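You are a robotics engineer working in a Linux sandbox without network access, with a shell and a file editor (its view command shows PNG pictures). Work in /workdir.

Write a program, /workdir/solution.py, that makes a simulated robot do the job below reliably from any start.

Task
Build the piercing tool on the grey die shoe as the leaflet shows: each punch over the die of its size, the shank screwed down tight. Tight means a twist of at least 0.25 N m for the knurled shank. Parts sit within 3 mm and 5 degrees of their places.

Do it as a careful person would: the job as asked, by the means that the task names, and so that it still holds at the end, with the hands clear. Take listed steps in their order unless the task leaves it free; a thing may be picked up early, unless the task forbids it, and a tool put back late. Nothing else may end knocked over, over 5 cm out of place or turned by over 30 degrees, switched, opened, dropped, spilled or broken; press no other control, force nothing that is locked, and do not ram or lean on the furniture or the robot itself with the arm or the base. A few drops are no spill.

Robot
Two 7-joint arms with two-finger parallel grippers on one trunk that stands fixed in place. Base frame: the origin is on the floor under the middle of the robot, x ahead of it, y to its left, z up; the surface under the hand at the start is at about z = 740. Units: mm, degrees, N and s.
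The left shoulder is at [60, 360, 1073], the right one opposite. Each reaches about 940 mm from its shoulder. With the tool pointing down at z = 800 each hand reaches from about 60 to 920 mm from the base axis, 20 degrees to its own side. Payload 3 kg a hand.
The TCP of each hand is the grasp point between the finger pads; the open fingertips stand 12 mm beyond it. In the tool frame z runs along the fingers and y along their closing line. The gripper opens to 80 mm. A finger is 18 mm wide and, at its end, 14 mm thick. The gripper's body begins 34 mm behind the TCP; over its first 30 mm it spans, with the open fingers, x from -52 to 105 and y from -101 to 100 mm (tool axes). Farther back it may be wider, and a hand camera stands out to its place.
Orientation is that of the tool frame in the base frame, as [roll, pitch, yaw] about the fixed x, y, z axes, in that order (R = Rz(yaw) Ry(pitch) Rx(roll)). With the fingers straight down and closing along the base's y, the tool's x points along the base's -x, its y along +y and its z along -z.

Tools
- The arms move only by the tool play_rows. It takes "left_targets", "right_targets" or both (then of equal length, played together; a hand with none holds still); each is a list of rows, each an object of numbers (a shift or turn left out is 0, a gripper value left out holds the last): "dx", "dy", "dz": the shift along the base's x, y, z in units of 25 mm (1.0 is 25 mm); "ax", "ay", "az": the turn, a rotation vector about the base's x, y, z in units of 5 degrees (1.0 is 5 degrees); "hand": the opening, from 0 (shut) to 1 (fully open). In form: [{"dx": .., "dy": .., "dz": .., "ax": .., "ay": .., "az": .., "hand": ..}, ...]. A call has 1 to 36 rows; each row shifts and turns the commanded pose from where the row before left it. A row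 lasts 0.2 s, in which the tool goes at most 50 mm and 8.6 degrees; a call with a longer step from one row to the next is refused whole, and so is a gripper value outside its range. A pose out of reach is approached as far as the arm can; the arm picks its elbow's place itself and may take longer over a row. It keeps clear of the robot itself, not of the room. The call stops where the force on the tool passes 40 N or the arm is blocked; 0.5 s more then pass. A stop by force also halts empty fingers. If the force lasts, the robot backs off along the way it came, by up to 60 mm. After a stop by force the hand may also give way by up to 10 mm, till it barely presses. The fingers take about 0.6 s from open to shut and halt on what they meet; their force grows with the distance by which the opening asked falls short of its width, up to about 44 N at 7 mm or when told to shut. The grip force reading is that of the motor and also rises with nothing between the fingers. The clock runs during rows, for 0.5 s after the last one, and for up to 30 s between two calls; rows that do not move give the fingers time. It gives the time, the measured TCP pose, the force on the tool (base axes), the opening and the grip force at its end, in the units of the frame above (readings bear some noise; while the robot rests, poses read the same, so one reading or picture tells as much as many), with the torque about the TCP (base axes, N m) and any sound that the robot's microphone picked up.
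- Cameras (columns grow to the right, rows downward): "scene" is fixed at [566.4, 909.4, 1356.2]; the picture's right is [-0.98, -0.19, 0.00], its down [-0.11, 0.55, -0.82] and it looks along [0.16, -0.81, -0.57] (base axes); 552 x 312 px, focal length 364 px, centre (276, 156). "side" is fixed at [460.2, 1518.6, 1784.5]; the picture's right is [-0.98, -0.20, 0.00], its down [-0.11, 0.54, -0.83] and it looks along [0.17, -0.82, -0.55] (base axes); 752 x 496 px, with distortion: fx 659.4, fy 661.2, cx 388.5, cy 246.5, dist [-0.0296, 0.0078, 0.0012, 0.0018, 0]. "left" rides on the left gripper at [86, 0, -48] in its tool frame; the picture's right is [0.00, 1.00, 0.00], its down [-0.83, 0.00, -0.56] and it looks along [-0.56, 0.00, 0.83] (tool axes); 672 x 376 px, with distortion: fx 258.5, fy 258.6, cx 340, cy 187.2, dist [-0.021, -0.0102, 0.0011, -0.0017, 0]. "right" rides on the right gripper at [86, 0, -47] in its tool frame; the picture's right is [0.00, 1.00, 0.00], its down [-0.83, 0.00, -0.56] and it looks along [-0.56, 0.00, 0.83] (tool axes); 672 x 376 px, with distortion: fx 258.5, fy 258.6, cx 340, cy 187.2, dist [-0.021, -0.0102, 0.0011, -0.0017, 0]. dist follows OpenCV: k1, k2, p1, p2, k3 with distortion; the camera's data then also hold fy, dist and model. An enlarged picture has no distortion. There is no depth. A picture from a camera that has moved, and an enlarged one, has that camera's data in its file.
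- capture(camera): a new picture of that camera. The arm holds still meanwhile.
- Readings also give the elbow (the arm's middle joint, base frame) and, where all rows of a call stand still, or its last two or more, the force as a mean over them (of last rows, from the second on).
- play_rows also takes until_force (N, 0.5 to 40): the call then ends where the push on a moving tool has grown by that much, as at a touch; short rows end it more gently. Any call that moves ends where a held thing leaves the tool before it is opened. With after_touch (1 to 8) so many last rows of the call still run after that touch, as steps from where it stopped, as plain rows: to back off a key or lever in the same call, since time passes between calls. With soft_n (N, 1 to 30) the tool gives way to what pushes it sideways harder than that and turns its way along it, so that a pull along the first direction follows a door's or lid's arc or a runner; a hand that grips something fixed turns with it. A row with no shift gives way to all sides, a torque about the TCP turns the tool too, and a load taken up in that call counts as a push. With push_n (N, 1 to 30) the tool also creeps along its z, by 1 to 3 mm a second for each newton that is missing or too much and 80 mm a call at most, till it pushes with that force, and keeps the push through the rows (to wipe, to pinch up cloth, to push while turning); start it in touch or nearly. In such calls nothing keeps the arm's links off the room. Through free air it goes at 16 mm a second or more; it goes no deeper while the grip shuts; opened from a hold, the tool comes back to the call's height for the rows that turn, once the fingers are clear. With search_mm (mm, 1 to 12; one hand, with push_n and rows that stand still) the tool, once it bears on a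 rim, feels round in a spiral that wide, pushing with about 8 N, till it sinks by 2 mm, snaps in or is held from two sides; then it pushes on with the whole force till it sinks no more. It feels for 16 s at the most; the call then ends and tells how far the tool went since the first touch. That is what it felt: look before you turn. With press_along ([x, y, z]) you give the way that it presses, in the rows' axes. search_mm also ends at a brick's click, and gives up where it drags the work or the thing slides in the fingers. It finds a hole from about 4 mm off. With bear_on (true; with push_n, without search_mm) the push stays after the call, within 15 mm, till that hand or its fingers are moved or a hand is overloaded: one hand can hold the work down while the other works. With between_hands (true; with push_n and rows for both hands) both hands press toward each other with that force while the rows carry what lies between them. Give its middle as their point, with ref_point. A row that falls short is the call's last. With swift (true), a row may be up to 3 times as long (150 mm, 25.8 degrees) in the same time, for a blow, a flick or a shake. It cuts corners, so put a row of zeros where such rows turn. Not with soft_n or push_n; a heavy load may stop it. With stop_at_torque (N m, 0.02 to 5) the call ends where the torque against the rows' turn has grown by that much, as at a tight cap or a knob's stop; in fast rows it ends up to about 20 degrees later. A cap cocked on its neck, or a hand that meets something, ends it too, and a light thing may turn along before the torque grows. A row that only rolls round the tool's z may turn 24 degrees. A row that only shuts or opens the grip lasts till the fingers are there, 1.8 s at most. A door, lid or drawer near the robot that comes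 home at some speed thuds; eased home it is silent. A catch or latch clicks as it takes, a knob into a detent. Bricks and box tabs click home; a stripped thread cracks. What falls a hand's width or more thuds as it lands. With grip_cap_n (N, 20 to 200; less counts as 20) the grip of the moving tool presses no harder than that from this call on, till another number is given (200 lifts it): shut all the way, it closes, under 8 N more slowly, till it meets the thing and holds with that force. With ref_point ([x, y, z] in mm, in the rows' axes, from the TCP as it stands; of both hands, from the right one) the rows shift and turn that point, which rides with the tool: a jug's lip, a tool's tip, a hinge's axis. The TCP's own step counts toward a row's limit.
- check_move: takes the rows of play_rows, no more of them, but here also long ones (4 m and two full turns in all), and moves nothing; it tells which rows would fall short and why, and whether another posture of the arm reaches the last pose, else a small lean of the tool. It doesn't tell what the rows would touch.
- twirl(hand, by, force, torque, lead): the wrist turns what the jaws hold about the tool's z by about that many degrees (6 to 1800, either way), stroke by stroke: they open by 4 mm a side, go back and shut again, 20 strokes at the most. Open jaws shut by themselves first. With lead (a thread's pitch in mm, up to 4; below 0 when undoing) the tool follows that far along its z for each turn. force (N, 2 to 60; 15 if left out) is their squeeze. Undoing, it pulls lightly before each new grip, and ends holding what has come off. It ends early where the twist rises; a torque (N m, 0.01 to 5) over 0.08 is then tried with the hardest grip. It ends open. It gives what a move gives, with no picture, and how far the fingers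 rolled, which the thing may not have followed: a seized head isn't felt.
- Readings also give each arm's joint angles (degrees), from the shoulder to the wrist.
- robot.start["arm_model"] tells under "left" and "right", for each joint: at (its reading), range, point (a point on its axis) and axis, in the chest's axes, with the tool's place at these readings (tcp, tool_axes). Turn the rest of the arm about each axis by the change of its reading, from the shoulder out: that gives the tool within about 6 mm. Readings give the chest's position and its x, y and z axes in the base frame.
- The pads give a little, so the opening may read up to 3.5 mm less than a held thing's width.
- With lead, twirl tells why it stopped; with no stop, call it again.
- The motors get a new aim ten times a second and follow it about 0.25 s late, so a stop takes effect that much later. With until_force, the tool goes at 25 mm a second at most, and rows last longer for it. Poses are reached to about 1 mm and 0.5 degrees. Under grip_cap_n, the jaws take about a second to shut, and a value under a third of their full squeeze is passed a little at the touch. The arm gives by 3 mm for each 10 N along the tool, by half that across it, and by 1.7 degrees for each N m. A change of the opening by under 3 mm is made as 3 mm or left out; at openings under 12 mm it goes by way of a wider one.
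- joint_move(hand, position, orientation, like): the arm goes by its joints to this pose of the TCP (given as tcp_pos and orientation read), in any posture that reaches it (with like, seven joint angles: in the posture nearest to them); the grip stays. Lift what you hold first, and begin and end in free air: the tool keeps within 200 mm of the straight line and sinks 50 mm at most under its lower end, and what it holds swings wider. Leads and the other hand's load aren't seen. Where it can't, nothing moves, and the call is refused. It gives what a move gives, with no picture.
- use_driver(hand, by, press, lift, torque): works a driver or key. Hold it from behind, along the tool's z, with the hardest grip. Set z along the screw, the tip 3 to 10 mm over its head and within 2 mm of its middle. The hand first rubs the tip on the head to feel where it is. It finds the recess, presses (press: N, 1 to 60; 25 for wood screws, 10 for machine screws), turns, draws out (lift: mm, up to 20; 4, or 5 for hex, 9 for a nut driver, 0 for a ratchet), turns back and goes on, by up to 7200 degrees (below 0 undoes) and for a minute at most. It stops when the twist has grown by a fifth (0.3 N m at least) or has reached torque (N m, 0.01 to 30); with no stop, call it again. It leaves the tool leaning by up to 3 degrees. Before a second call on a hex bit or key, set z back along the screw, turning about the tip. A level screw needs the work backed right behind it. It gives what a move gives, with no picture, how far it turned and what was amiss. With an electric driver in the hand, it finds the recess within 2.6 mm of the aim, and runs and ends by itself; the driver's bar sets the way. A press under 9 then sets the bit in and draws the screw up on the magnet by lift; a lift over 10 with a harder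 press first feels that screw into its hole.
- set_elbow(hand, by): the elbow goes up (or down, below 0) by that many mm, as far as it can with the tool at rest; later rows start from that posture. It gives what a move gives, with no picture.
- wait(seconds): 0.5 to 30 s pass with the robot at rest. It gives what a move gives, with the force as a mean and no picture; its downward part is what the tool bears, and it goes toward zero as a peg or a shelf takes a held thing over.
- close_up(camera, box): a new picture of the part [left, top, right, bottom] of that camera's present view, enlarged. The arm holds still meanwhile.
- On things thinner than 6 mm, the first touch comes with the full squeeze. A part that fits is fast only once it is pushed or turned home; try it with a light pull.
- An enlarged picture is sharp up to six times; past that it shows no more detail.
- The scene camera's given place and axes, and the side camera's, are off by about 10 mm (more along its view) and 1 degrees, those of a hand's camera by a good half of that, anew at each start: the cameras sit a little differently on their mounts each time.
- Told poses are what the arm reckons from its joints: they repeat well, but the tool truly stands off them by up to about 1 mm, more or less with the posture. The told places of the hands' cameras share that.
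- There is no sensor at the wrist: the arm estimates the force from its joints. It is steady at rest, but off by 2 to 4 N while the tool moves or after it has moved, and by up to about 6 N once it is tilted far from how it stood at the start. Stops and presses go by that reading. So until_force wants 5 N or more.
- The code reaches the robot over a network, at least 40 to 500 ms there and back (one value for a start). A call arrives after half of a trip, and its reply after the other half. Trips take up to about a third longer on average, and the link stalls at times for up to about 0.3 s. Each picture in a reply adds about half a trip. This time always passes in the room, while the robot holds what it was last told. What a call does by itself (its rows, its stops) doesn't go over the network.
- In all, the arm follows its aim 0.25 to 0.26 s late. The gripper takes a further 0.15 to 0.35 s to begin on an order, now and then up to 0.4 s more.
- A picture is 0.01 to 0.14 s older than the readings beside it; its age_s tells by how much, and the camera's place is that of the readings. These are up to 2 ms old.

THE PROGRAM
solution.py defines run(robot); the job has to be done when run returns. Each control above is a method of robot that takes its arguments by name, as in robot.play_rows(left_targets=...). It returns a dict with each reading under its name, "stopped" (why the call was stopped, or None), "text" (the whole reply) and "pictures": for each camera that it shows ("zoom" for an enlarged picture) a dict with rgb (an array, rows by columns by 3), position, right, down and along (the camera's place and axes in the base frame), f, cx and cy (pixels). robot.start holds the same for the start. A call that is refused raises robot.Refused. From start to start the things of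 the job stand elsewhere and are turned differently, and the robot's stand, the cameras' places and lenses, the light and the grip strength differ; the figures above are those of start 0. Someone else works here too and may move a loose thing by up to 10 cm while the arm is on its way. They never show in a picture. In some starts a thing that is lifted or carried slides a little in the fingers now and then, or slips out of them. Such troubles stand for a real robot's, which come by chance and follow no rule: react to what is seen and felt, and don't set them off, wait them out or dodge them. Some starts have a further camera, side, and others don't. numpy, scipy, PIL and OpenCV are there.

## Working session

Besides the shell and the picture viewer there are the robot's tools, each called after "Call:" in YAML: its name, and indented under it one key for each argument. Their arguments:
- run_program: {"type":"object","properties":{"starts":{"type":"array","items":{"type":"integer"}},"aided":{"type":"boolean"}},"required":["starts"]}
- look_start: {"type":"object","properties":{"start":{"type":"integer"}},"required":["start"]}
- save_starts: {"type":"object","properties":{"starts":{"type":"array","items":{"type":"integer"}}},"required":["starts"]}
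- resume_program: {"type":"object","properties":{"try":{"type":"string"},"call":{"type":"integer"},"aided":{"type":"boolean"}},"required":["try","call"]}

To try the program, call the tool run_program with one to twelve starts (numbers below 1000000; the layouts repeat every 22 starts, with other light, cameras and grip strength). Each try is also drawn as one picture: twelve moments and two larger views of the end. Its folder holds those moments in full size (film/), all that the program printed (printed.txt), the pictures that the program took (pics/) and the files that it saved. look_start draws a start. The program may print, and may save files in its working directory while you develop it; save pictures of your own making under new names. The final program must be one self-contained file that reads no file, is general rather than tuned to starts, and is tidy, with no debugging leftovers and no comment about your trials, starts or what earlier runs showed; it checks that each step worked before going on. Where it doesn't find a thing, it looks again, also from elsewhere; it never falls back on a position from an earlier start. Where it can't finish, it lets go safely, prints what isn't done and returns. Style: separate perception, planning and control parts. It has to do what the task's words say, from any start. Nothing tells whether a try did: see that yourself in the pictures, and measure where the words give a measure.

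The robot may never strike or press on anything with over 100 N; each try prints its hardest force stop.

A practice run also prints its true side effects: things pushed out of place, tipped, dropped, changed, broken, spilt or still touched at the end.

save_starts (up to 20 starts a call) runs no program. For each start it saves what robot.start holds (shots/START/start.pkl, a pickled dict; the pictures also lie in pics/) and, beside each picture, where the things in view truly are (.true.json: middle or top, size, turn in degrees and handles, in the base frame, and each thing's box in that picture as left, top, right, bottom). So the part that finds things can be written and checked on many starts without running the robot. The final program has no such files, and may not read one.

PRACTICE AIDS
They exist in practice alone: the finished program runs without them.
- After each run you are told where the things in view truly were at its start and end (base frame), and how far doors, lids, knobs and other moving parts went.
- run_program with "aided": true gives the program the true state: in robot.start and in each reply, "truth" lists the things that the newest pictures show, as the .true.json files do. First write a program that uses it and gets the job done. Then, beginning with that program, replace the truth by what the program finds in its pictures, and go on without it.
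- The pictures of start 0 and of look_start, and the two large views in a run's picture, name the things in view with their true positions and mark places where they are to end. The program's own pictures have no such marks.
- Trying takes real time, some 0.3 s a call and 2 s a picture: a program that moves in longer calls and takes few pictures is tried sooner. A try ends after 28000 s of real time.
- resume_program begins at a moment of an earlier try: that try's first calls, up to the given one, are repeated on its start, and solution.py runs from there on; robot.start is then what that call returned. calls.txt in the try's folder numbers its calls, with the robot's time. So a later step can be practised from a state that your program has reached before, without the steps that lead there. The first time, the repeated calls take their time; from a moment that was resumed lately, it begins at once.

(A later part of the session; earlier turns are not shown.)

```bash
cd /workdir && cat src/b*.py src/d*.py
```

```text
# ----------------------------------------------------------------------------------------------
# The parts, the leaflet's steps and what is known of the bench
# ----------------------------------------------------------------------------------------------

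@dataclass
class Tint:
    """A colour as the logarithms of red/green, blue/green and green, less those of the wood."""
    mean: tuple
    tolerance: tuple

    def likeness(self, tones):
        return np.exp(-0.5 * (((tones - self.mean) / self.tolerance) ** 4).sum(-1))


WOOD = Tint((0.0, 0.0, -0.25), (0.11, 0.19, 0.9))
STEEL = Tint((-0.19, 0.36, 0.2), (0.16, 0.18, 0.7))
DARK_GREY = Tint((-0.23, 0.42, -0.35), (0.16, 0.2, 0.4))
LIGHT_GREY = Tint((-0.16, 0.27, 0.25), (0.12, 0.13, 0.35))
BLACK = Tint((-0.19, 0.37, -1.1), (0.2, 0.22, 0.6))
YELLOW = Tint((-0.01, -0.45, 0.1), (0.16, 0.25, 0.7))
GOLD = Tint((0.1, -0.7, -0.1), (0.25, 0.5, 0.9))
RED = Tint((0.8, 0.25, -0.88), (0.4, 0.3, 0.7))
BLUE = Tint((-0.55, 0.9, -0.35), (0.42, 0.35, 0.7))


@dataclass(eq=False)
class Kind:
    name: str
    shape: object
    tint: Tint              # of the shape's upper face
    width: float = 0.0      # between the jaws
    grip: float = 0.0       # height of the TCP over the part's foot
    stand: float = 0.0      # height of its foot over the table, where it is kept
    force: float = 12.0     # the hardest push that it needs
    sure: float = 0.33      # the least share of its outline that has to show as edges
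    rests: tuple = ()       # the leans at which it can lie on the table
    grips: tuple = ()       # heights and widths at which it can be held when it lies, best first
    reversible: bool = False

    @property
    def squat(self):
        """Whether it rocks upright by itself when it is set down askew."""
        return self.shape.height < 2.5 * self.shape.radius and not self.stand


SHOE = Kind("die shoe", Slab(150, 76, 26, 8, [(-50, 8.25, 0.9), (-15, 9.25, 0.9), (15, 11.25, 0.9),
                                              (50, 8.25, 0.9)]), DARK_GREY, sure=0.42)
RACK = Kind("rack", Slab(210, 40, 24, 4, [], rings=[(-98, 3.2), (98, 3.2)]), LIGHT_GREY, sure=0.5)
SMALL_BUTTON = Kind("small die button", Turned([(8, 0), (9, 1), (9, 15.2), (8.35, 16)], bore=4.3), STEEL,
                    width=18, grip=20, force=30, rests=(90,), grips=((12, 18),), reversible=True)
LARGE_BUTTON = Kind("large die button", Turned([(10, 0), (11, 1), (11, 15.2), (10.35, 16)], bore=6.3), STEEL,
                    width=22, grip=20, force=30, rests=(90,), grips=((12, 22),), reversible=True)
PILLAR = Kind("guide pillar", Turned([(6.3, 0), (8, 3.3), (8, 88.8), (6.3, 92)]), STEEL,
              width=16, grip=80, stand=4, rests=(90,), grips=((78, 16), (62, 16), (46, 16)), reversible=True)
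STRIPPER = Kind("stripper plate",
                Slab(136, 44, 14, 7, [(-50, 8.6, 1), (-15, 4.6, 1), (15, 6.6, 1), (50, 8.6, 1)]),
                YELLOW, width=44, grip=17)
SPRING = Kind("die spring", Turned([(14.2, 0), (14.2, 32)], bore=8.8), BLUE,
              width=28.5, grip=28, rests=(90,), grips=((20, 28.5),), reversible=True)
TOP_PLATE = Kind("top plate",
                 Slab(136, 52, 16, 7, [(-50, 8.3, 1), (-15, 4.3, 0.8), (0, 5.3, 0.8), (15, 6.3, 0.8),
                                       (50, 8.3, 1)], rings=[(-50, 11.5), (50, 11.5)]),
                 RED, width=52, grip=16)
SMALL_PUNCH = Kind("small punch", Turned([(4, 0), (4, 57), (6.5, 57), (6.5, 65.4), (5.9, 66)]), BLACK,
                   width=13, grip=67, stand=4, rests=(87.5,), grips=((63.5, 13), (38, 8), (22, 8), (9, 8)))
LARGE_PUNCH = Kind("large punch", Turned([(6, 0), (6, 57), (8.5, 57), (8.5, 65.4), (7.9, 66)]), GOLD,
                   width=17, grip=67, stand=4, rests=(87.5,), grips=((63.5, 17), (38, 12), (22, 12), (9, 12)))
SHANK = Kind("shank", Turned([(5, 0), (5, 16.5), (23.8, 16.5), (23.8, 26), (12.5, 26), (12.5, 49), (11, 52)]),
             STEEL, width=25, grip=44, stand=6, rests=(41.3, 116.2, 180),
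             grips=((44, 25), (48, 25), (21.5, 47.6)))

SHOE_LUGS = Box((-97, -17, 0), (97, 17, 17))
SHANK_HOLDER = Box((-39, -21, 0), (39, 21, 22.5))
RACK_SLOTS = (-75, -25, 25, 75)
THREAD_PITCH, THREAD_TRAVEL, TIGHT = 1.5, 6.0, 0.25
KNURL_WIDTH, KNURL_GRIP = 47.6, 26.0


@dataclass(eq=False)
class Step:
    """Where a part goes: along the shoe, and the height of its foot over the shoe's foot."""
    kind: Kind
    along: float
    entry: float            # where it meets its hole or its pillars
    rest: float             # where it ends
    guide: Kind = None      # the plate whose hole it goes into
    pressed: bool = False   # whether it goes the last of the way under the shut fingertips
    screw: float = 0.0      # by how much it is screwed in before the fingers let go


LEAFLET = [
    Step(LARGE_BUTTON, 15, entry=26, rest=10, guide=SHOE, pressed=True),
    Step(SMALL_BUTTON, -15, entry=26, rest=10, guide=SHOE, pressed=True),
    Step(PILLAR, -50, entry=26, rest=6, guide=SHOE),
    Step(PILLAR, 50, entry=26, rest=6, guide=SHOE),
    Step(STRIPPER, 0, entry=98, rest=26),
    Step(SPRING, 50, entry=98, rest=40),
    Step(SPRING, -50, entry=98, rest=40),
    Step(TOP_PLATE, 0, entry=98, rest=72),
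    Step(LARGE_PUNCH, 15, entry=88, rest=31, guide=TOP_PLATE, pressed=True),
    Step(SMALL_PUNCH, -15, entry=88, rest=31, guide=TOP_PLATE, pressed=True),
    Step(SHANK, 0, entry=88, rest=87, guide=TOP_PLATE, screw=80),
]


@dataclass(eq=False)
class Thing:
    kind: Kind
    pose: np.ndarray = None     # None while nobody knows where it is
    former: np.ndarray = None   # where it was before that
    trace: np.ndarray = None    # the point from which it went missing
    fitted: bool = False

    @property
    def body(self):
        return Body(self.kind.shape.solids, self.pose)

    def leave(self):
        self.former, self.trace, self.pose = self.pose, self.pose[:3, 3], None


@dataclass
class Berth:
    """A place to put a part."""
    pose: np.ndarray
    depth: float = 0.0      # how far over that pose the part meets its hole or its pillars
    guide: Thing = None     # the plate whose hole it goes into
    pressed: bool = False
    screw: float = 0.0

    @property
    def mouth(self):
        return apply(self.pose, [0, 0, self.depth])


class Bench:
    """Where everything was last seen."""

    def __init__(self):
        self.shoe, self.rack = Thing(SHOE), Thing(RACK)
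        self.parts = [Thing(step.kind) for step in LEAFLET]
        self.holder = None

    @property
    def level(self):
        return TABLE_HEIGHT if self.shoe.pose is None else self.shoe.pose[2, 3]

    def known(self, but=None):
        things = [self.shoe, self.rack] + self.parts
        return [thing for thing in things if thing.pose is not None and thing is not but]

    def unseen(self):
        return [thing for thing in [self.rack] + self.parts if thing.pose is None and thing.former is None]

    def screens(self, but=None):
        """What may hide a thing from a camera."""
        return [Body(thing.kind.shape.core, thing.pose) for thing in self.known(but)]

    def obstacles(self, but=None):
        """What a hand has to keep clear of."""
        bodies = [thing.body for thing in self.known(but)]
        if self.shoe.pose is not None:
            bodies.append(Body([SHOE_LUGS], self.shoe.pose))
        if self.holder is not None:
            bodies.append(Body([SHANK_HOLDER], upright(self.holder, yaw_of(self.shoe.pose))))
        return bodies

    def skyline(self):
        """The height over which nothing stands."""
        return max([span_of(thing.kind.shape, thing.pose)[1] for thing in self.known()] + [self.level + 100])

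    def vacant(self, point):
        return all(thing.body.distance(point) > 0 for thing in self.known())

    def berth(self, step):
        guide = next((thing for thing in self.known() if thing.kind is step.guide), None)
        pose = self.shoe.pose @ frame([step.along, 0, step.rest])
        return Berth(pose, step.entry - step.rest, guide, step.pressed, step.screw)

    def home(self, thing):
        """The berth in which a loose part stands or lies now."""
        if lean_of(thing.pose) > 10 or thing.pose[2, 3] < self.level + 2:
            return Berth(thing.pose)
        if thing.kind is SHANK:
            return Berth(thing.pose, SHANK_HOLDER.high[2] - SHANK.stand)
        return Berth(thing.pose, RACK.shape.height - thing.kind.stand, self.rack)

    def forget_loose_parts(self):
        self.rack.pose = self.holder = None
        for thing in self.parts:
            if not thing.fitted:
                thing.pose = None


# ----------------------------------------------------------------------------------------------
# Perception: finding the things on the bench
# ----------------------------------------------------------------------------------------------

WORK_AREA = ((480, 1020), (-520, 640))
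CELL = 1.5
SIGHT = 300


def tones(rgb):
    logs = np.log(np.asarray(rgb, np.float32) + 6)
    return np.stack([logs[..., 0] - logs[..., 1], logs[..., 2] - logs[..., 1], logs[..., 1]], -1)


def wood_tone(view):
    """The tone of the table, which stands in for a white balance."""
    found = tones(cv2.blur(view.rgb, (5, 5))).reshape(-1, 3)
    woody = (found[:, 0] > 0.03) & (found[:, 0] < 0.45) & (found[:, 1] < -0.18) & (found[:, 1] > -0.6)
    return np.median(found[woody] if woody.sum() > 1000 else found, axis=0)


def spot(view, kind, foot_height, count=4):
    """Rough poses at which the view shows a face of the kind's colour and outline, best first."""
    shape = kind.shape
    xs, ys = (np.arange(low, high, CELL) for low, high in WORK_AREA)
    cells = np.stack(np.broadcast_arrays(xs[:, None], ys[None], foot_height + shape.height), -1)
    alike = kind.tint.likeness(tones(view.colours(cells)) - view.wood) * view.inside(view.project(cells))
    half = math.ceil((shape.radius + 6) / CELL)
    x, y = np.mgrid[-half:half + 1, -half:half + 1] * CELL
    yaws = [0] if shape.round else np.arange(0, 180, 5)
    scores = []
    for yaw in yaws:
        c, s = math.cos(math.radians(yaw)), math.sin(math.radians(yaw))
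        face = shape.on_face(c * x + s * y, c * y - s * x)
        around = shape.on_face(c * x + s * y, c * y - s * x, inset=-6) & ~face
        kernel = face / face.sum() - 0.7 * around / around.sum()
        scores.append(cv2.filter2D(alike.astype(np.float32), -1, kernel.astype(np.float32)))
    best, best_yaw, found = np.max(scores, 0), np.argmax(scores, 0), []
    while len(found) < count and best.max() > 0.15:
        i, j = np.unravel_index(best.argmax(), best.shape)
        found.append(upright([xs[i], ys[j], foot_height], yaws[best_yaw[i, j]]))
        best[np.hypot(xs[:, None] - xs[i], ys[None] - ys[j]) < shape.radius + 6] = 0
    return found


def face_likeness(view, kind, pose, others=()):
    """How much of the face that is in sight has the kind's colour."""
    shape = kind.shape
    x, y = np.mgrid[-1:1:41j, -1:1:41j] * shape.radius
    on = shape.on_face(x, y, inset=0.8)
    points = apply(pose, np.stack([x[on], y[on], np.full(on.sum(), shape.height)], 1))
    points = points[view.sees(points, others)]
    if len(points) < 0.2 * on.sum():
        return 0.0
    return float(kind.tint.likeness(tones(view.colours(points)) - view.wood).mean())


def fit_resting(view, kind, rough, reach, others=(), lift=0.6):
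    """Fits the kind within the reach of a rough pose and lift of its height, leaning as that does."""
    shape, middle = kind.shape, middle_of(kind.shape, rough)
    doubt = doubt_of([reach, reach, lift], [0.15 + lift / 6] * 2 + [3])
    spins = np.linspace(-1, 1, 2 * math.ceil(reach / 4) + 1) * min(reach / 2, 6)
    poses = [nudged(rough, np.r_[unit(view.eye - middle) * depth, UP * spin], middle)
             for spin in ([0] if shape.round and lean_of(rough) < 5 else spins)
             for depth in ([0] if lift < 3 else [-1.5 * lift, 0, 1.5 * lift])]
    match = locate(view, shape, poses, level_grid(reach, 1.0), doubt, others)
    return refine([view], shape, match.pose, doubt, others)


def fit_either_way(view, kind, rough, reach, others=(), lift=0.6):
    """Like fit_resting, but a plate is tried both ways round."""
    match = fit_resting(view, kind, rough, reach, others, lift)
    if kind.shape.round:
        return match
    doubt = doubt_of([1, 1, lift], [0.15 + lift / 6] * 2 + [1])
    return best_of([match, refine([view], kind.shape, spun(match.pose, 180), doubt, others)])


def recognise(view, kind, rough, reach, others=(), lift=0.6):
    """Like fit_either_way, but the score also counts the colour of the face."""
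    match = fit_either_way(view, kind, rough, reach, others, lift)
    match.score *= min(1.0, face_likeness(view, kind, match.pose, others) / 0.5)
    return match


def find_guide(view, thing, others):
    """Fits a plate that cannot be far from where it is thought to be."""
    return locate(view, thing.kind.shape, [thing.pose], level_grid(2, 0.5), doubt_of([2, 2, 1.5], [0.3, 0.3, 0.6]), others)


def fit_held(view, kind, held):
    """Fits a part between the jaws, where it may have slid down or swung about their line."""
    shape, across, pose = kind.shape, view.tool[:3, 1], view.tool @ held
    axes = np.stack([np.cross(across, UP), across, UP], 1)
    lever = apply(pose, [0, 0, shape.height / 2]) - view.tool[:3, 3]
    doubt = doubt_of([0.3, 0.5, 2.5], [0.4, 1, 0.3], axes, lever)
    matches = {drop: refine([view], shape, raised(pose, -drop), doubt, prior=pose) for drop in (0, 2.5, 5, 7.5)}
    match = matches[max(matches, key=lambda drop: matches[drop].score - 0.01 * drop)]
    if match.score > kind.sure:
        return match
    poses = [view.tool @ frame(rotation=turn([0, swing, 0])) @ held for swing in range(-20, 21, 4)]
    shifts = grid((axes[:, 0], 6, 1.0), (UP, 12, 1.0))
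    return locate(view, shape, poses, shifts, doubt_of([1, 0.5, 3], [0.5, 4, 0.5], axes, lever), keep=4)


def grounded(view, pose, like, point):
    """The pose, leaning like another and slid along the sight line till their points are level."""
    seen, height = apply(pose, point), apply(like, point)[2]
    seen = view.eye + (seen - view.eye) * (height - view.eye[2]) / (seen[2] - view.eye[2])
    spin = turn_vector(pose[:3, :3] @ like[:3, :3].T)[2]
    return frame(seen, turn(UP * spin) @ like[:3, :3]) @ frame(-np.asarray(point, float))


@dataclass
class Sighting:
    side: str
    told: np.ndarray        # the camera's pose as the arm tells it
    seen: np.ndarray        # the shoe's pose in the camera's frame
    weight: np.ndarray      # whitens an error of that pose


def sighting_of(side, view, match):
    spread = match.spread + doubt_of([0.35] * 3, [0.12] * 3)
    return Sighting(side, view.told, inverse(view.pose) @ match.pose, np.linalg.cholesky(np.linalg.inv(spread)).T)


def calibrate(sightings):
    """The shoe's pose and the true mounts of the hand cameras that best explain the sightings."""
    middle = [0, 0, SHOE.shape.height / 2]

    def unpack(x):
        mounts = {side: frame(x[i:i + 3], turn(x[i + 3:i + 6])) for side, i in (("left", 4), ("right", 10))}
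        return upright(x[:3], x[3]), mounts

    def errors(x):
        shoe, mounts = unpack(x)
        found = [[(x[2] - TABLE_HEIGHT) / 0.4], x[4:] / np.tile([4, 4, 7, 0.6, 0.6, 0.6], 2)]
        for sighting in sightings:
            seen = sighting.told @ mounts[sighting.side] @ sighting.seen
            spin = turn_vector(seen[:3, :3] @ shoe[:3, :3].T)
            found.append(sighting.weight @ np.r_[apply(seen, middle) - apply(shoe, middle), spin])
        return np.concatenate(found)

    first = sightings[0].told @ sightings[0].seen
    start = np.r_[first[:2, 3], TABLE_HEIGHT, yaw_of(first), np.zeros(12)]
    return unpack(least_squares(errors, start, loss="soft_l1", f_scale=2.0).x)


class Eye:
    """The camera on one hand."""

    def __init__(self, robot, arm):
        self.robot, self.arm, self.side = robot, arm, arm.side
        self.lens = View(robot.start["pictures"][self.side])
        self.on_tool = inverse(arm.pose) @ self.lens.told
        self.mount = np.eye(4)
        self.wood = wood_tone(self.lens)
        self.tool = arm.pose    # at the last picture, which tells it more exactly than the arm does

    def view_of(self, picture):
        view = View(picture, self.mount, self.wood)
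        view.tool = self.tool = view.told @ inverse(self.on_tool)
        view.screens = [Body(finger_solids(self.arm.width, padding=1.5), view.tool)]
        return view

    def wide(self):
        return self.view_of(self.robot.capture(camera=self.side)["pictures"][self.side])

    def close(self, shape, pose, margin):
        """A picture of the shape at this pose and of the margin round it, at up to 4 px a mm."""
        camera = self.arm.pose @ self.on_tool @ self.mount
        pixels = self.lens.project(apply(pose, shape.hull), camera)
        scale = self.lens.focal[0] / max(apply(inverse(camera), pose[:3, 3])[2], 30)
        extent = np.ptp(pixels, axis=0) + 2 * margin * scale
        size = self.lens.size * min(1.0, max(*(extent / self.lens.size), scale / 4, 1 / 6))
        corner = np.clip((pixels.min(0) + pixels.max(0) - size) / 2, 0, self.lens.size - size)
        box = [float(np.floor(edge)) for edge in (*corner, *(corner + size))]
        return self.view_of(self.robot.close_up(camera=self.side, box=box)["pictures"]["zoom"])

    def viewpoint(self, point, rotation, distance):
        """The tool's pose at which the camera looks at the point from that distance."""
        return frame(point - rotation @ apply(self.on_tool, [0, 0, distance]), rotation)


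def look_for(eye, bench, thing, view):
    """The pose of a thing that the view shows standing on the table, or None."""
    kind, others = thing.kind, bench.screens(but=thing)
    height = bench.level + kind.stand
    for rough in spot(view, kind, height):
        if abs(rough[1, 3] - view.eye[1]) > SIGHT:
            continue
        if any(other.body.distance(apply(rough, [0, 0, kind.shape.height - 2])) < 3 for other in bench.known(but=thing)):
            continue
        close = eye.close(kind.shape, rough, 25)
        match = recognise(close, kind, rough, 14, others)
        if match.score > kind.sure:
            return grounded(close, match.pose, rough, [0, 0, kind.shape.height])
    return None


def look_again(eye, thing, reach, others):
    """The exact pose of a thing that rests within the reach of where it was seen, or None."""
    kind = thing.kind
    view = eye.close(kind.shape, thing.pose, reach + 6)
    match = fit_either_way(view, kind, thing.pose, reach, others)
    point = [0, 0, kind.shape.height * (1 if lean_of(thing.pose) < 10 else 0.5)]
    pose = grounded(view, match.pose, thing.pose, point)
    return pose if match.score > kind.sure and gap_between(pose, thing.pose)[1] < 7 else None


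def offset_of_mouth(eye, berth, hold, bench):
    """How far the hole of a berth is seen beside the place where it was thought to be."""
    guide = berth.guide
    view = eye.close(guide.kind.shape, guide.pose, 6)
    match = find_guide(view, guide, bench.screens(but=guide) + [Body(hold.kind.shape.solids, view.tool @ hold.pose)])
    if match.score < guide.kind.sure:
        return np.zeros(3)
    hole = apply(inverse(guide.pose), berth.mouth)
    return apply(grounded(view, match.pose, guide.pose, hole), hole) - berth.mouth


def look_in_rack(eye, bench, view):
    """Notes which of the pillars and punches stands in each slot of the rack."""
    for along in RACK_SLOTS:
        slot = bench.rack.pose @ frame([along, 0, PILLAR.stand])
        wanted = {thing.kind: thing for thing in bench.unseen() if thing.kind.stand == PILLAR.stand}
        taken = any(np.linalg.norm(thing.pose[:3, 3] - slot[:3, 3]) < 10 for thing in bench.known())
        if taken or not wanted or not view.sees(apply(slot, PILLAR.shape.hull)).all():
            continue
        close = eye.close(PILLAR.shape, slot, 10)
        matches = {kind: fit_resting(close, kind, slot, 3, bench.screens()) for kind in wanted}
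        kind = max(matches, key=lambda kind: matches[kind].score)
        if matches[kind].score > 1.2 * kind.sure:
            wanted[kind].pose = grounded(close, matches[kind].pose, slot, [0, 0, kind.shape.height])


def look_round(eye, bench):
    """Notes every thing not yet seen that can be made out from where the camera stands."""
    view = eye.wide()
    for thing in sorted(bench.unseen(), key=lambda thing: -thing.kind.shape.radius):
        if thing.kind.stand != PILLAR.stand:
            thing.pose = look_for(eye, bench, thing, view)
        if thing.kind is SHANK and thing.pose is not None:
            bench.holder = thing.pose[:3, 3] - UP * SHANK.stand
    if bench.rack.pose is not None:
        look_in_rack(eye, bench, view)


# ----------------------------------------------------------------------------------------------
# Perception: finding a part that has been moved or has fallen
# ----------------------------------------------------------------------------------------------

LOOSE = doubt_of([5, 5, 6], [15, 15, 15])


@dataclass
class Lead:
    """A close picture that may show a lost part, and the likeliest matches in it."""
    view: View
    matches: list

    @property
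    def score(self):
        return self.matches[0].score if self.matches else 0.0


def oddities(view, bench, cell=3.0):
    """Places on the table at which the view shows something small that is not yet accounted for."""
    xs, ys = (np.arange(low, high, cell) for low, high in WORK_AREA)
    cells = np.stack(np.broadcast_arrays(xs[:, None], ys[None], bench.level + 8), -1)
    points = cells.reshape(-1, 3)
    odd = (WOOD.likeness(tones(view.colours(points)) - view.wood) < 0.6) | ~view.sees(points)
    hidden = ~view.sees(points, bench.obstacles())
    odd, hidden = (mask.reshape(cells.shape[:2]).astype(np.uint8) for mask in (odd, hidden))
    odd = cv2.morphologyEx(odd, cv2.MORPH_TOPHAT, np.ones((27, 27))) > cv2.dilate(hidden, np.ones((5, 5)))
    odd = cv2.morphologyEx(odd.astype(np.uint8), cv2.MORPH_CLOSE, np.ones((3, 3)))
    _, _, boxes, middles = cv2.connectedComponentsWithStats(odd)
    return [np.array([xs[0] + i * cell, ys[0] + j * cell, bench.level])
            for box, (j, i) in zip(boxes[1:], middles[1:]) if box[-1] * cell ** 2 > 70]


def perches(bench):
    """Places on top of the plates, the shoe and the rack."""
    plates = [(thing.pose, thing.kind.shape) for thing in bench.known() if not thing.kind.shape.round]
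    return [apply(pose, [along, 0, shape.height]) for pose, shape in plates
            for along in np.linspace(-1, 1, math.ceil(shape.length / 55)) * (shape.length / 2 - 28)]


def ways_to_lie(kind, place):
    """Poses in which a round part may have come to rest on a place, propped or not, lean by lean."""
    leans = {0, *kind.rests} | (set() if kind.squat else {60, 75, 105, 120})
    bearings = np.arange(0, 360, 2.5 + 250 / kind.shape.height)
    return [[laid(kind.shape, place, bearing, lean) for bearing in (bearings if lean % 180 else [0])
             if not kind.reversible or lean != 90 or bearing < 180]
            for lean in sorted(leans) if not kind.reversible or lean <= 90]


def hiding_places(view, bench, thing):
    """For each place at which a lost part may be, groups of poses that it may have there."""
    kind = thing.kind

    def away(place):
        return np.linalg.norm(place[:2] - thing.trace[:2])

    if kind.shape.round:
        places = sorted(oddities(view, bench), key=away)[:5] + [top for top in perches(bench) if away(top) < 80]
        found = [ways_to_lie(kind, place) for place in places]
    else:
        found = [[[spun(rough, spin) for spin in (-5, 0, 5)]] for rough in spot(view, kind, bench.level, count=2)]
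    return found + [[[thing.former]]]


def lead_in(view, kind, groups, bench):
    """Fits the kind near each group of poses. What would be hidden of it counts as missing."""
    view.screens = []
    matches = [refine([view], kind.shape, rough.pose, LOOSE, reach=2.5)
               for poses in groups for rough in sweep(view, kind.shape, poses, level_grid(26, 2), keep=4)]
    matches = [match for match in matches if bench.vacant(middle_of(kind.shape, match.pose))]
    return Lead(view, sorted(matches, key=lambda match: -match.score)[:5])


def leads_to(eye, bench, thing):
    """What may be the lost part, as far as can be told from where the camera stands; best first."""
    kind, view = thing.kind, eye.wide()
    leads = [lead_in(eye.close(kind.shape, groups[0][0], 50 if kind.shape.round else 30), kind, groups, bench)
             for groups in hiding_places(view, bench, thing)
             if view.sees(middle_of(kind.shape, groups[0][0])[None])[0]]
    return sorted((lead for lead in leads if lead.score > kind.sure), key=lambda lead: -lead.score)


def follow_lead(view, kind, lead, bench):
    """The best match of the kind both in the lead's picture and in a view from another side."""
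    shape, found = kind.shape, []
    view.screens = []
    for match in lead.matches:
        middle = middle_of(shape, match.pose)
        ray = unit(lead.view.eye - middle)
        hinge = unit(np.cross(ray, match.pose[:3, 2]))
        poses = [nudged(match.pose, np.r_[ray * depth, hinge * swing], middle)
                 for depth in range(-20, 36, 4) for swing in range(-32, 33, 8)]
        for rough in sweep(view, shape, poses, level_grid(2, 2), keep=2):
            pose = refine([lead.view, view], shape, rough.pose, LOOSE, reach=2.5).pose
            ways = [pose] if shape.round else [pose, spun(pose, 180)]
            found += [refine([lead.view, view], shape, way, LOOSE) for way in ways]
    found = [match for match in found if bench.vacant(middle_of(shape, match.pose))]
    return best_of(found + [Match(lead.matches[0].pose, 0.0)])


def come_to_rest(kind, pose, level):
    """The pose, put right where it is close to one in which the kind rests on the table or in its stand."""
    shape = kind.shape
    if kind.reversible and lean_of(pose) > 100:
        pose = end_for_end(shape, pose)
    middle, lean, height = middle_of(shape, pose), lean_of(pose), span_of(shape, pose)[0] - level
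    if shape.round:
        pose = frame(pose[:3, 3], laid(shape, middle, bearing_of(pose), lean)[:3, :3])
    rest = min((0, *kind.rests), key=lambda rest: abs(rest - lean))
    floor = min((0, kind.stand * (rest == 0)), key=lambda floor: abs(floor - height))
    if abs(rest - lean) > 3 + 150 / max(shape.height, shape.radius) or abs(floor - height) > 4:
        return pose
    pose = nudged(pose, np.r_[0, 0, 0, unit(np.cross(UP, pose[:3, 2])) * (rest - lean)], middle)
    return raised(pose, level + floor - span_of(shape, pose)[0])
```

```bash
cd /workdir && cat src/e*.py src/f*.py
```

```text
# ----------------------------------------------------------------------------------------------
# Planning: what an arm reaches, and how a hand takes and places a part
# ----------------------------------------------------------------------------------------------

FINGERS_DOWN = np.diag([-1.0, 1.0, -1.0])
FINGERTIP, FINGER_HALF_WIDTH, FULL_OPENING = 12.0, 9.0, 80.0
FINGER = [(9, 0, 14.5, -8, 12), (10, 3, 20, -16, -8), (11, 5, 28, -34, -16)]
PALM = [Box((-22, -101, -100), (22, 101, -34)), Box((-52, -17, -80), (-22, 17, -37)),
        Box((22, -8, -90), (50, 8, -60)), Box((50, -8, -75), (70, 8, -48)), Box((70, -24, -72), (105, 24, -34))]
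RELEASE = 8
TWISTS = np.arange(-190, 91, 10)
TILTS = (0, 8, 16, 22, 28, 33, 38, 43, 48)
FALLEN_TILTS = (0, 12, -12, 20, -20, 28, 35, 40, 44)
PLAYS = ((14, 0), (10, 3), (6, 8))      # room between the open jaws and the part, and its risk


class Trouble(Exception):
    """A step did not go as it should."""


def finger_solids(opening, padding=0.0):
    boxes = []
    for half_width, inner, outer, back, front in FINGER:
        for side in (-1, 1):
            ys = sorted(side * (opening / 2 + y) for y in (inner - padding / 3, outer + padding))
            boxes.append(Box((-half_width - padding, ys[0], back - padding), (half_width + padding, ys[1], front)))
    return boxes


@functools.cache
def hand_skin(opening):
    return np.vstack([box.skin(4.5) for box in finger_solids(opening)] + [box.skin(8) for box in PALM])


def attitude(heading, tilt):
    """The tool's rotation: a heading of 0 has the camera at the robot's side, a tilt raises it."""
    return turn([0, 0, heading]) @ turn([0, tilt, 0]) @ FINGERS_DOWN


def heading_of(tool):
    return math.degrees(math.atan2(-tool[0, 1], tool[1, 1]))


def tilt_of(tool):
    return math.degrees(math.atan2(tool[2, 0], -tool[2, 2]))


def lowest_edge(tool):
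    """The middle of the shut fingertips' lowest edge or face, in the tool's frame."""
    return np.array([-FINGER_HALF_WIDTH * np.clip(tool[2, 0] / 0.08, -1, 1), 0, FINGERTIP])


def finger_drop(tool):
    """How far the fingertips reach below the TCP."""
    return FINGERTIP * abs(tool[2, 2]) + FINGER_HALF_WIDTH * abs(tool[2, 0])


def hang(tool, load):
    """How far the hand and the points of its load reach below the TCP."""
    return tool[2, 3] - apply(tool, np.vstack([hand_skin(FULL_OPENING), *load]))[:, 2].min()


class Reach:
    """Where one arm can put its tool."""

    STRETCH, WRIST_OFFSET, HAND_LENGTH = 719.3, 88.0, 207.0

    def __init__(self, start, side):
        self.sign = 1 if side == "left" else -1
        self.shoulder = np.add(start["chest position"], start["arm_model"][side]["point"][0])

    def azimuth(self, position):
        return math.degrees(math.atan2(position[1] - self.shoulder[1], position[0] - self.shoulder[0]))

    def twist(self, tool):
        """About the angle of the arm's last joint."""
        return wrap(self.sign * (heading_of(tool) - self.azimuth(tool[:3, 3])) + 45) - 45

    def stance(self, position, twist, tilt):
        return frame(position, attitude(self.azimuth(position) + self.sign * twist, tilt))

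    def spare(self, tool):
        """By how much the arm could stretch farther."""
        axis = tool[:3, 2]
        way = self.shoulder - (tool[:3, 3] - self.HAND_LENGTH * axis)
        along = way @ axis
        return self.STRETCH - math.hypot(along, np.linalg.norm(way - along * axis) - self.WRIST_OFFSET)

    def strain(self, tool, rise=0.0):
        """The cost of working at this pose and up to that far over it; infinite if out of reach."""
        spare = min(self.spare(tool), self.spare(raised(tool, rise)))
        twist, slant = self.twist(tool), angle_between(tool[:3, 2], -UP)
        if spare < 3 or slant > 56 or not TWISTS[0] - 3 < twist < TWISTS[-1] + 5:
            return math.inf
        lean = tool[:2, 2]
        askew = np.linalg.norm(lean - np.linalg.norm(lean) * unit(tool[:2, 3] - self.shoulder[:2]))
        return (1.5 * max(0, 16 - spare) + 0.2 * max(0, abs(twist + 50) - 125) + 0.01 * abs(twist)
                + max(0, slant - 45) + 25 * askew)

    def path(self, start, end, pace):
        """The poses of the rows from start to end, drawn in where they would be out of reach."""
        headings = [self.azimuth(pose[:3, 3]) + self.sign * self.twist(pose) for pose in (start, end)]
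        leans = [turn([0, 0, -heading]) @ pose[:3, :3] for heading, pose in zip(headings, (start, end))]
        lean = turn_vector(leans[1] @ leans[0].T)
        spare = min(10, self.spare(start) - 0.5, self.spare(end) - 0.5)
        count = math.ceil(max(np.linalg.norm(end[:3, 3] - start[:3, 3]) / pace, 1,
                              (abs(headings[1] - headings[0]) + np.linalg.norm(lean) / 2) / 8))
        while True:
            poses = [start]
            for part in np.arange(1, count + 1) / count:
                rotation = turn([0, 0, np.interp(part, [0, 1], headings)]) @ turn(part * lean) @ leans[0]
                pose = frame(start[:3, 3] + part * (end[:3, 3] - start[:3, 3]), rotation)
                while self.spare(pose) < spare:
                    pose[:2, 3] += 0.5 * unit(self.shoulder[:2] - pose[:2, 3])
                poses.append(pose)
            if all(shift <= pace + 1 and spin < 8.3 for shift, spin in map(gap_between, poses, poses[1:])):
                return poses[1:]
            count += 1


def crowding(tool, opening, bench, obstacles):
    """The cost of having the hand here among the obstacles; infinite if it would touch one.

    The leaflet is taken to lean back from just behind the farthest of them.
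    """
    points = apply(tool, hand_skin(opening))
    heights = points[:, 2] - bench.level
    far_side = max([body.pose[0, 3] for body in obstacles] + [tool[0, 3]]) + 30
    beyond = max(0, (points[:, 0] - far_side - 0.6 * heights).max())
    points = points[points[:, 2] < bench.skyline() + 10]
    near = [body for body in obstacles if len(points) and np.linalg.norm(body.pose[:2, 3] - tool[:2, 3]) < 230]
    gap = min([body.distance(points).min() for body in near] + [heights.min() + 3])
    return math.inf if min(gap, heights.min()) < 0.5 else 30 / gap + 0.6 * beyond


def viewpoints(eye, point, views, bench):
    """The tool's poses for those (twist, tilt, distance) views of a point that the arm can safely take."""
    reach = eye.arm.reach
    tools = [eye.viewpoint(point, reach.stance(point, twist, tilt)[:3, :3], distance)
             for twist, tilt, distance in views]
    return [tool for tool in tools
            if reach.strain(tool) + crowding(tool, FULL_OPENING, bench, bench.obstacles()) < 16]


def other_viewpoint(eye, point, earlier, bench):
    """The tool's pose for a clear view of the point, most unlike those from the earlier places; or None."""
    def worth(tool):
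        place = apply(tool @ eye.on_tool, [0, 0, 0])
        hidden = any(body.blocks(point[None], place)[0] for body in bench.screens())
        apart = min([angle_between(place - point, other - point) for other in earlier] + [50])
        return apart - 40 * hidden - 0.3 * angle_between(place - point, UP)

    views = itertools.product(range(-180, 91, 30), (-12, 0, 20, 38), [170])
    return max(viewpoints(eye, point, views, bench), key=worth, default=None)


@dataclass
class Grip:
    """A way to hold a part."""
    cost: float
    width: float
    pose: np.ndarray        # of the part, taken either end up if its ends are alike
    tools: list             # poses of the tool that hold it alike

    @property
    def held(self):
        return inverse(self.tools[0]) @ self.pose


def standing_grips(reach, kind, pose):
    if kind.shape.round:
        point = apply(pose, [0, 0, kind.grip])
        return [Grip(0.6 * tilt, kind.width, pose, [reach.stance(point, twist, tilt) for twist in TWISTS])
                for tilt in TILTS]
    return [Grip(0.8 * abs(tilt) + 0.3 * abs(along), kind.width, pose,
                 [pose @ frame([along, 0, kind.grip], attitude(heading, tilt))])
            for heading in (0, 180) for tilt in (0, -6, 6, -12, 12) for along in (0, -14, 14, -7, 7)]


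def fallen_grips(kind, pose, level):
    """Ways to hold a round part that does not stand: by its sides or by its ends, with level jaws."""
    shape, lean, body = kind.shape, lean_of(pose), Body(kind.shape.solids, pose)
    headings = bearing_of(pose) + np.arange(0, 360, 180 if lean < 172 else 30)
    places = [(3 * rank, width, apply(pose, [0, 0, height]), headings)
              for rank, (height, width) in enumerate(kind.grips)]
    if abs(lean - 90) < 5 and shape.height < FULL_OPENING - 10:
        places += [(8 + abs(aside), shape.height, middle_of(shape, pose) + aside * pose[:3, 1], headings + 90)
                   for aside in (0, -5, 5)]
    for (cost, width, point, headings), tilt in itertools.product(places, FALLEN_TILTS):
        for heading in headings:
            tool = frame(point, attitude(heading, tilt))
            tool = raised(tool, max(0, level + 1.5 + finger_drop(tool) - point[2]))
            way = [apply(raised(tool, up), hand_skin(width + (6 if up else 3))) for up in (0, 8, 16, 24)]
            if body.distance(np.vstack(way)).min() > 0.5:
                yield Grip(cost + 0.15 * abs(tilt), width, pose, [tool])


def grips_of(reach, thing, level):
    kind = thing.kind
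    if lean_of(thing.pose) < 10 or not kind.shape.round:
        return standing_grips(reach, kind, thing.pose)
    poses = [thing.pose] + [end_for_end(kind.shape, thing.pose)] * kind.reversible
    return [grip for pose in poses for grip in fallen_grips(kind, pose, level)]


def lowest_hold(berth, tool):
    """The tool's pose over a berth at which the part is in as far as the fingers can take it."""
    return raised(tool, berth.pressed * max(0, berth.mouth[2] + finger_drop(tool) - tool[2, 3]))


def plan_placing(reach, kind, width, held, berth, bench, obstacles):
    """The cost and the tool's pose of the best way to hold the part in its berth."""
    best = (math.inf, None)
    level_jaws = 90 - math.degrees(math.atan2(held[1, 1], held[1, 0]))
    for spin in level_jaws + np.arange(0, 360, 10) if kind.shape.round else [0]:
        tool = spun(berth.pose, spin) @ inverse(held)
        cost = reach.strain(tool, berth.depth + 20) + 100 * abs(tool[2, 1])
        if berth.screw:
            cost = max(cost, reach.strain(spun(berth.pose, spin - berth.screw) @ inverse(held)))
        if cost < best[0] and abs(tool[2, 1]) < 0.14:
            lowest = raised(lowest_hold(berth, tool), 5 * berth.pressed)
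            cost += crowding(lowest, width + RELEASE, bench, obstacles)
            best = min(best, (cost, tool), key=lambda option: option[0])
    return best


def leaves_foot_free(kind, grip):
    """Whether enough of the part sticks out beyond the fingers to go into its place."""
    tool = inverse(grip.held)
    return tool[2, 3] - finger_drop(tool) > 0.55 * (kind.grip - FINGERTIP)


@dataclass
class Move:
    """Which arm takes which part, how, and where to."""
    cost: float
    arm: object = None
    thing: Thing = None
    grip: Grip = None
    tool: np.ndarray = None
    opening: float = None
    berth: Berth = None


def cheapest(moves):
    return min(moves, key=lambda move: move.cost)


def plan_move(arm, thing, grips, berth, bench, best, extra=0.0):
    """The best way for the arm to take the thing to the berth, unless the best so far is cheaper."""
    obstacles = bench.obstacles(but=thing)
    for grip in sorted(grips, key=lambda grip: grip.cost):
        cost, strains = extra + grip.cost, [arm.reach.strain(tool, 60) for tool in grip.tools]
        if cost + min(strains) >= best.cost:
            continue
        cost += plan_placing(arm.reach, thing.kind, grip.width, grip.held, berth, bench, obstacles)[0]
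        for (strain, tool), (play, risk) in itertools.product(zip(strains, grip.tools), PLAYS):
            if cost + strain + risk < best.cost:
                total = cost + strain + risk + crowding(tool, grip.width + play, bench, obstacles)
                best = cheapest([best, Move(total, arm, thing, grip, tool, grip.width + play, berth)])
    return best


def stopovers(reach, thing, bench):
    """Berths on a free patch of the table from which a part is easier to take, each with its cost.

    The part is set down as upright as it can be, and leaning toward the arm.
    """
    kind, obstacles = thing.kind, bench.obstacles(but=thing)

    def next_grip(place):
        return reach.stance(place + UP * 17, -165, 44)

    def tightness(place):
        room = min(body.distance(place) for body in obstacles)
        return crowding(next_grip(place), 40, bench, obstacles) + 600 / np.clip(room, 1, 130)

    def berth(lean):
        pose = laid(kind.shape, place, heading_of(next_grip(place)), lean)
        return Berth(shifted(pose, (place - apply(pose, [0, 0, kind.grip])) * [1, 1, 0]))

    patch = itertools.product((680, 640, 720), reach.sign * np.arange(255, 481, 45))
    place = min((np.array([x, y, bench.level]) for x, y in patch), key=tightness)
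    leans = [(0, askew) for askew in (0, 10, 20, 30) if kind.squat]
    leans += [(rest, askew) for rest in kind.rests for askew in (0, 10, 20) if rest < 180]
    return [(30 + 0.6 * rest + 0.4 * askew, berth(rest + askew)) for rest, askew in leans]


def rocked(kind, pose):
    """The pose to which a part rocks back when it is let go at a stopover."""
    lean, points = lean_of(pose), apply(pose, kind.shape.hull)
    rest = max(rest for rest in (0, *kind.rests) if rest < lean + 1)
    return nudged(pose, np.r_[0, 0, 0, pose[:3, 1] * (rest - lean)], points[points[:, 2].argmin()])


def plan_next_move(arms, things, berth, bench):
    """The best move toward filling the berth with one of the things: straight there, or to a stopover."""
    best = Move(math.inf)
    options = [(arm, thing, grips_of(arm.reach, thing, bench.level)) for arm in arms for thing in things]
    for arm, thing, grips in options:
        best = plan_move(arm, thing, [grip for grip in grips if leaves_foot_free(thing.kind, grip)], berth, bench, best)
    for arm, thing, grips in options:
        if best.arm is None or lean_of(thing.pose) > 10:
            for extra, stopover in stopovers(arm.reach, thing, bench):
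                best = plan_move(arm, thing, grips, stopover, bench, best, extra)
    if best.arm is None:
        raise Trouble(f"no hand can take the {things[0].kind.name}")
    return best


# ----------------------------------------------------------------------------------------------
# Control: moving an arm and its jaws
# ----------------------------------------------------------------------------------------------

STILL = {"dx": 0.0}
MOST_ROWS = 36


class Link:
    """Passes orders to the robot and keeps its newest readings."""

    def __init__(self, robot):
        self.robot, self.readings = robot, robot.start

    def order(self, control, **arguments):
        try:
            self.readings = getattr(self.robot, control)(**arguments)
        except self.robot.Refused as refusal:
            raise Trouble(f"the robot refused an order: {refusal}") from refusal
        return self.readings


def row_between(start, end):
    shift = (end[:3, 3] - start[:3, 3]) / 25
    spin = turn_vector(end[:3, :3] @ start[:3, :3].T) / 5
    return dict(zip(("dx", "dy", "dz", "ax", "ay", "az"), map(float, (*shift, *spin))))


class Arm:
    def __init__(self, link, side):
        self.link, self.side = link, side
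        self.reach = Reach(link.readings, side)

    def reading(self, name):
        return np.array(self.link.readings[f"{self.side}_{name}"], float)

    @property
    def pose(self):
        rotation = Rotation.from_euler("xyz", self.reading("orientation"), degrees=True)
        return frame(self.reading("tcp_pos"), rotation.as_matrix())

    @property
    def height(self):
        return self.reading("tcp_pos")[2]

    @property
    def width(self):
        return float(self.reading("grip_width"))

    def play(self, rows, **options):
        return self.link.order("play_rows", **{f"{self.side}_targets": rows}, **options)

    def rows_to(self, targets, pace):
        poses = [self.pose]
        for target in targets:
            if max(gap_between(poses[-1], target)) > 0.05:
                poses += self.reach.path(poses[-1], target, pace) + [target]
        return list(map(row_between, poses, poses[1:])) or [dict(STILL)]

    def move(self, *targets, pace=35, opening=None, **options):
        """Goes straight from target to target; it is trouble if the arm is stopped or falls short."""
        rows = self.rows_to(targets, pace)
        if opening is not None:
            rows[0]["hand"] = opening / FULL_OPENING
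        for first in range(0, len(rows), MOST_ROWS):
            reply = self.play(rows[first:first + MOST_ROWS], **options)
            if reply["stopped"]:
                raise Trouble(f"the {self.side} arm was stopped: {reply['stopped']}")
        shift, spin = gap_between(self.pose, targets[-1])
        if shift > 6 or spin > 4:
            raise Trouble(f"the {self.side} arm fell short by {shift:.0f} mm and {spin:.0f} degrees")

    def travel(self, target, floor, opening=None, load=()):
        """Goes up, across with the hand and its load above that height, and down to the target."""
        ceiling = floor + max(hang(self.pose, load), hang(target, load))
        up, over = (raised(pose, max(0, ceiling - pose[2, 3])) for pose in (self.pose, target))
        self.move(up, over, target, opening=opening)

    def rise(self, to, pace=10):
        """Goes straight up to that height of the TCP."""
        if to > self.height:
            self.move(raised(self.pose, to - self.height), pace=pace)

    def settle(self, target, within=0.35):
        for _ in range(4):
            shift, spin = gap_between(self.pose, target)
            if shift < 2 * within and spin < within and np.linalg.norm((self.pose - target)[:2, 3]) < within:
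                break
            self.move(target, pace=10)

    def lower(self, start, distance):
        """Goes straight down from that pose, by the distance or till it meets something."""
        self.play(self.rows_to([start, raised(start, -distance)], pace=5)[:MOST_ROWS], until_force=8)

    def set_jaws(self, opening):
        self.play([{"hand": opening / FULL_OPENING}, STILL, STILL])

    def grip(self, width):
        """Shuts the jaws on a thing of that width, with a halt just before they meet it."""
        for _ in range(3):
            near = [{"hand": (width + 2.5) / FULL_OPENING}, STILL] * (self.width > width + 6)
            if not self.play(near + [{"hand": 0.0}] + [STILL] * 5)["stopped"]:
                break

    def grips(self, width):
        return abs(self.width - width + 0.6) < 2.5 and self.reading("grip_force") > 10

    def push(self, force, distance=0.0):
        """Creeps down by about that distance, giving way sideways, till it bears with that force."""
        rows = [STILL] * int(min(MOST_ROWS, 7 + distance / 2.2))
        self.play(rows, push_n=float(np.clip(force, 1, 30)), press_along=[0, 0, -1], soft_n=2)

    def feel_for_hole(self, force, within):
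        self.play([STILL] * 4, push_n=float(np.clip(force, 1, 30)), press_along=[0, 0, -1], search_mm=within)

    def twirl(self, angle, torque):
        """Screws in what stands between the jaws, by that angle or up to that torque."""
        self.link.order("twirl", hand=self.side, by=float(angle), force=20, torque=torque, lead=THREAD_PITCH)

    def screw_on(self, angle, force):
        """Turns the hand clockwise about the vertical while it bears down with that force."""
        count = math.ceil(angle / 5)
        self.play([{"az": -angle / count / 5}] * count, push_n=float(force), press_along=[0, 0, -1], soft_n=2)

    def wring(self, width, torque):
        """Grips, turns clockwise bit by bit up to that torque and lets go; gives the torque reached."""
        opening = self.width
        self.grip(width)
        moments = [self.reading("moment")[2]]
        while len(moments) < 18 and np.mean(moments[-2:]) - moments[0] < torque:
            self.play([{"az": -0.2}] * 2 + [STILL] * 3)
            moments.append(self.reading("moment")[2])
        self.set_jaws(opening)
        return np.convolve(moments, [0.5, 0.5], "valid").max() - (moments[0] + self.reading("moment")[2]) / 2
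```

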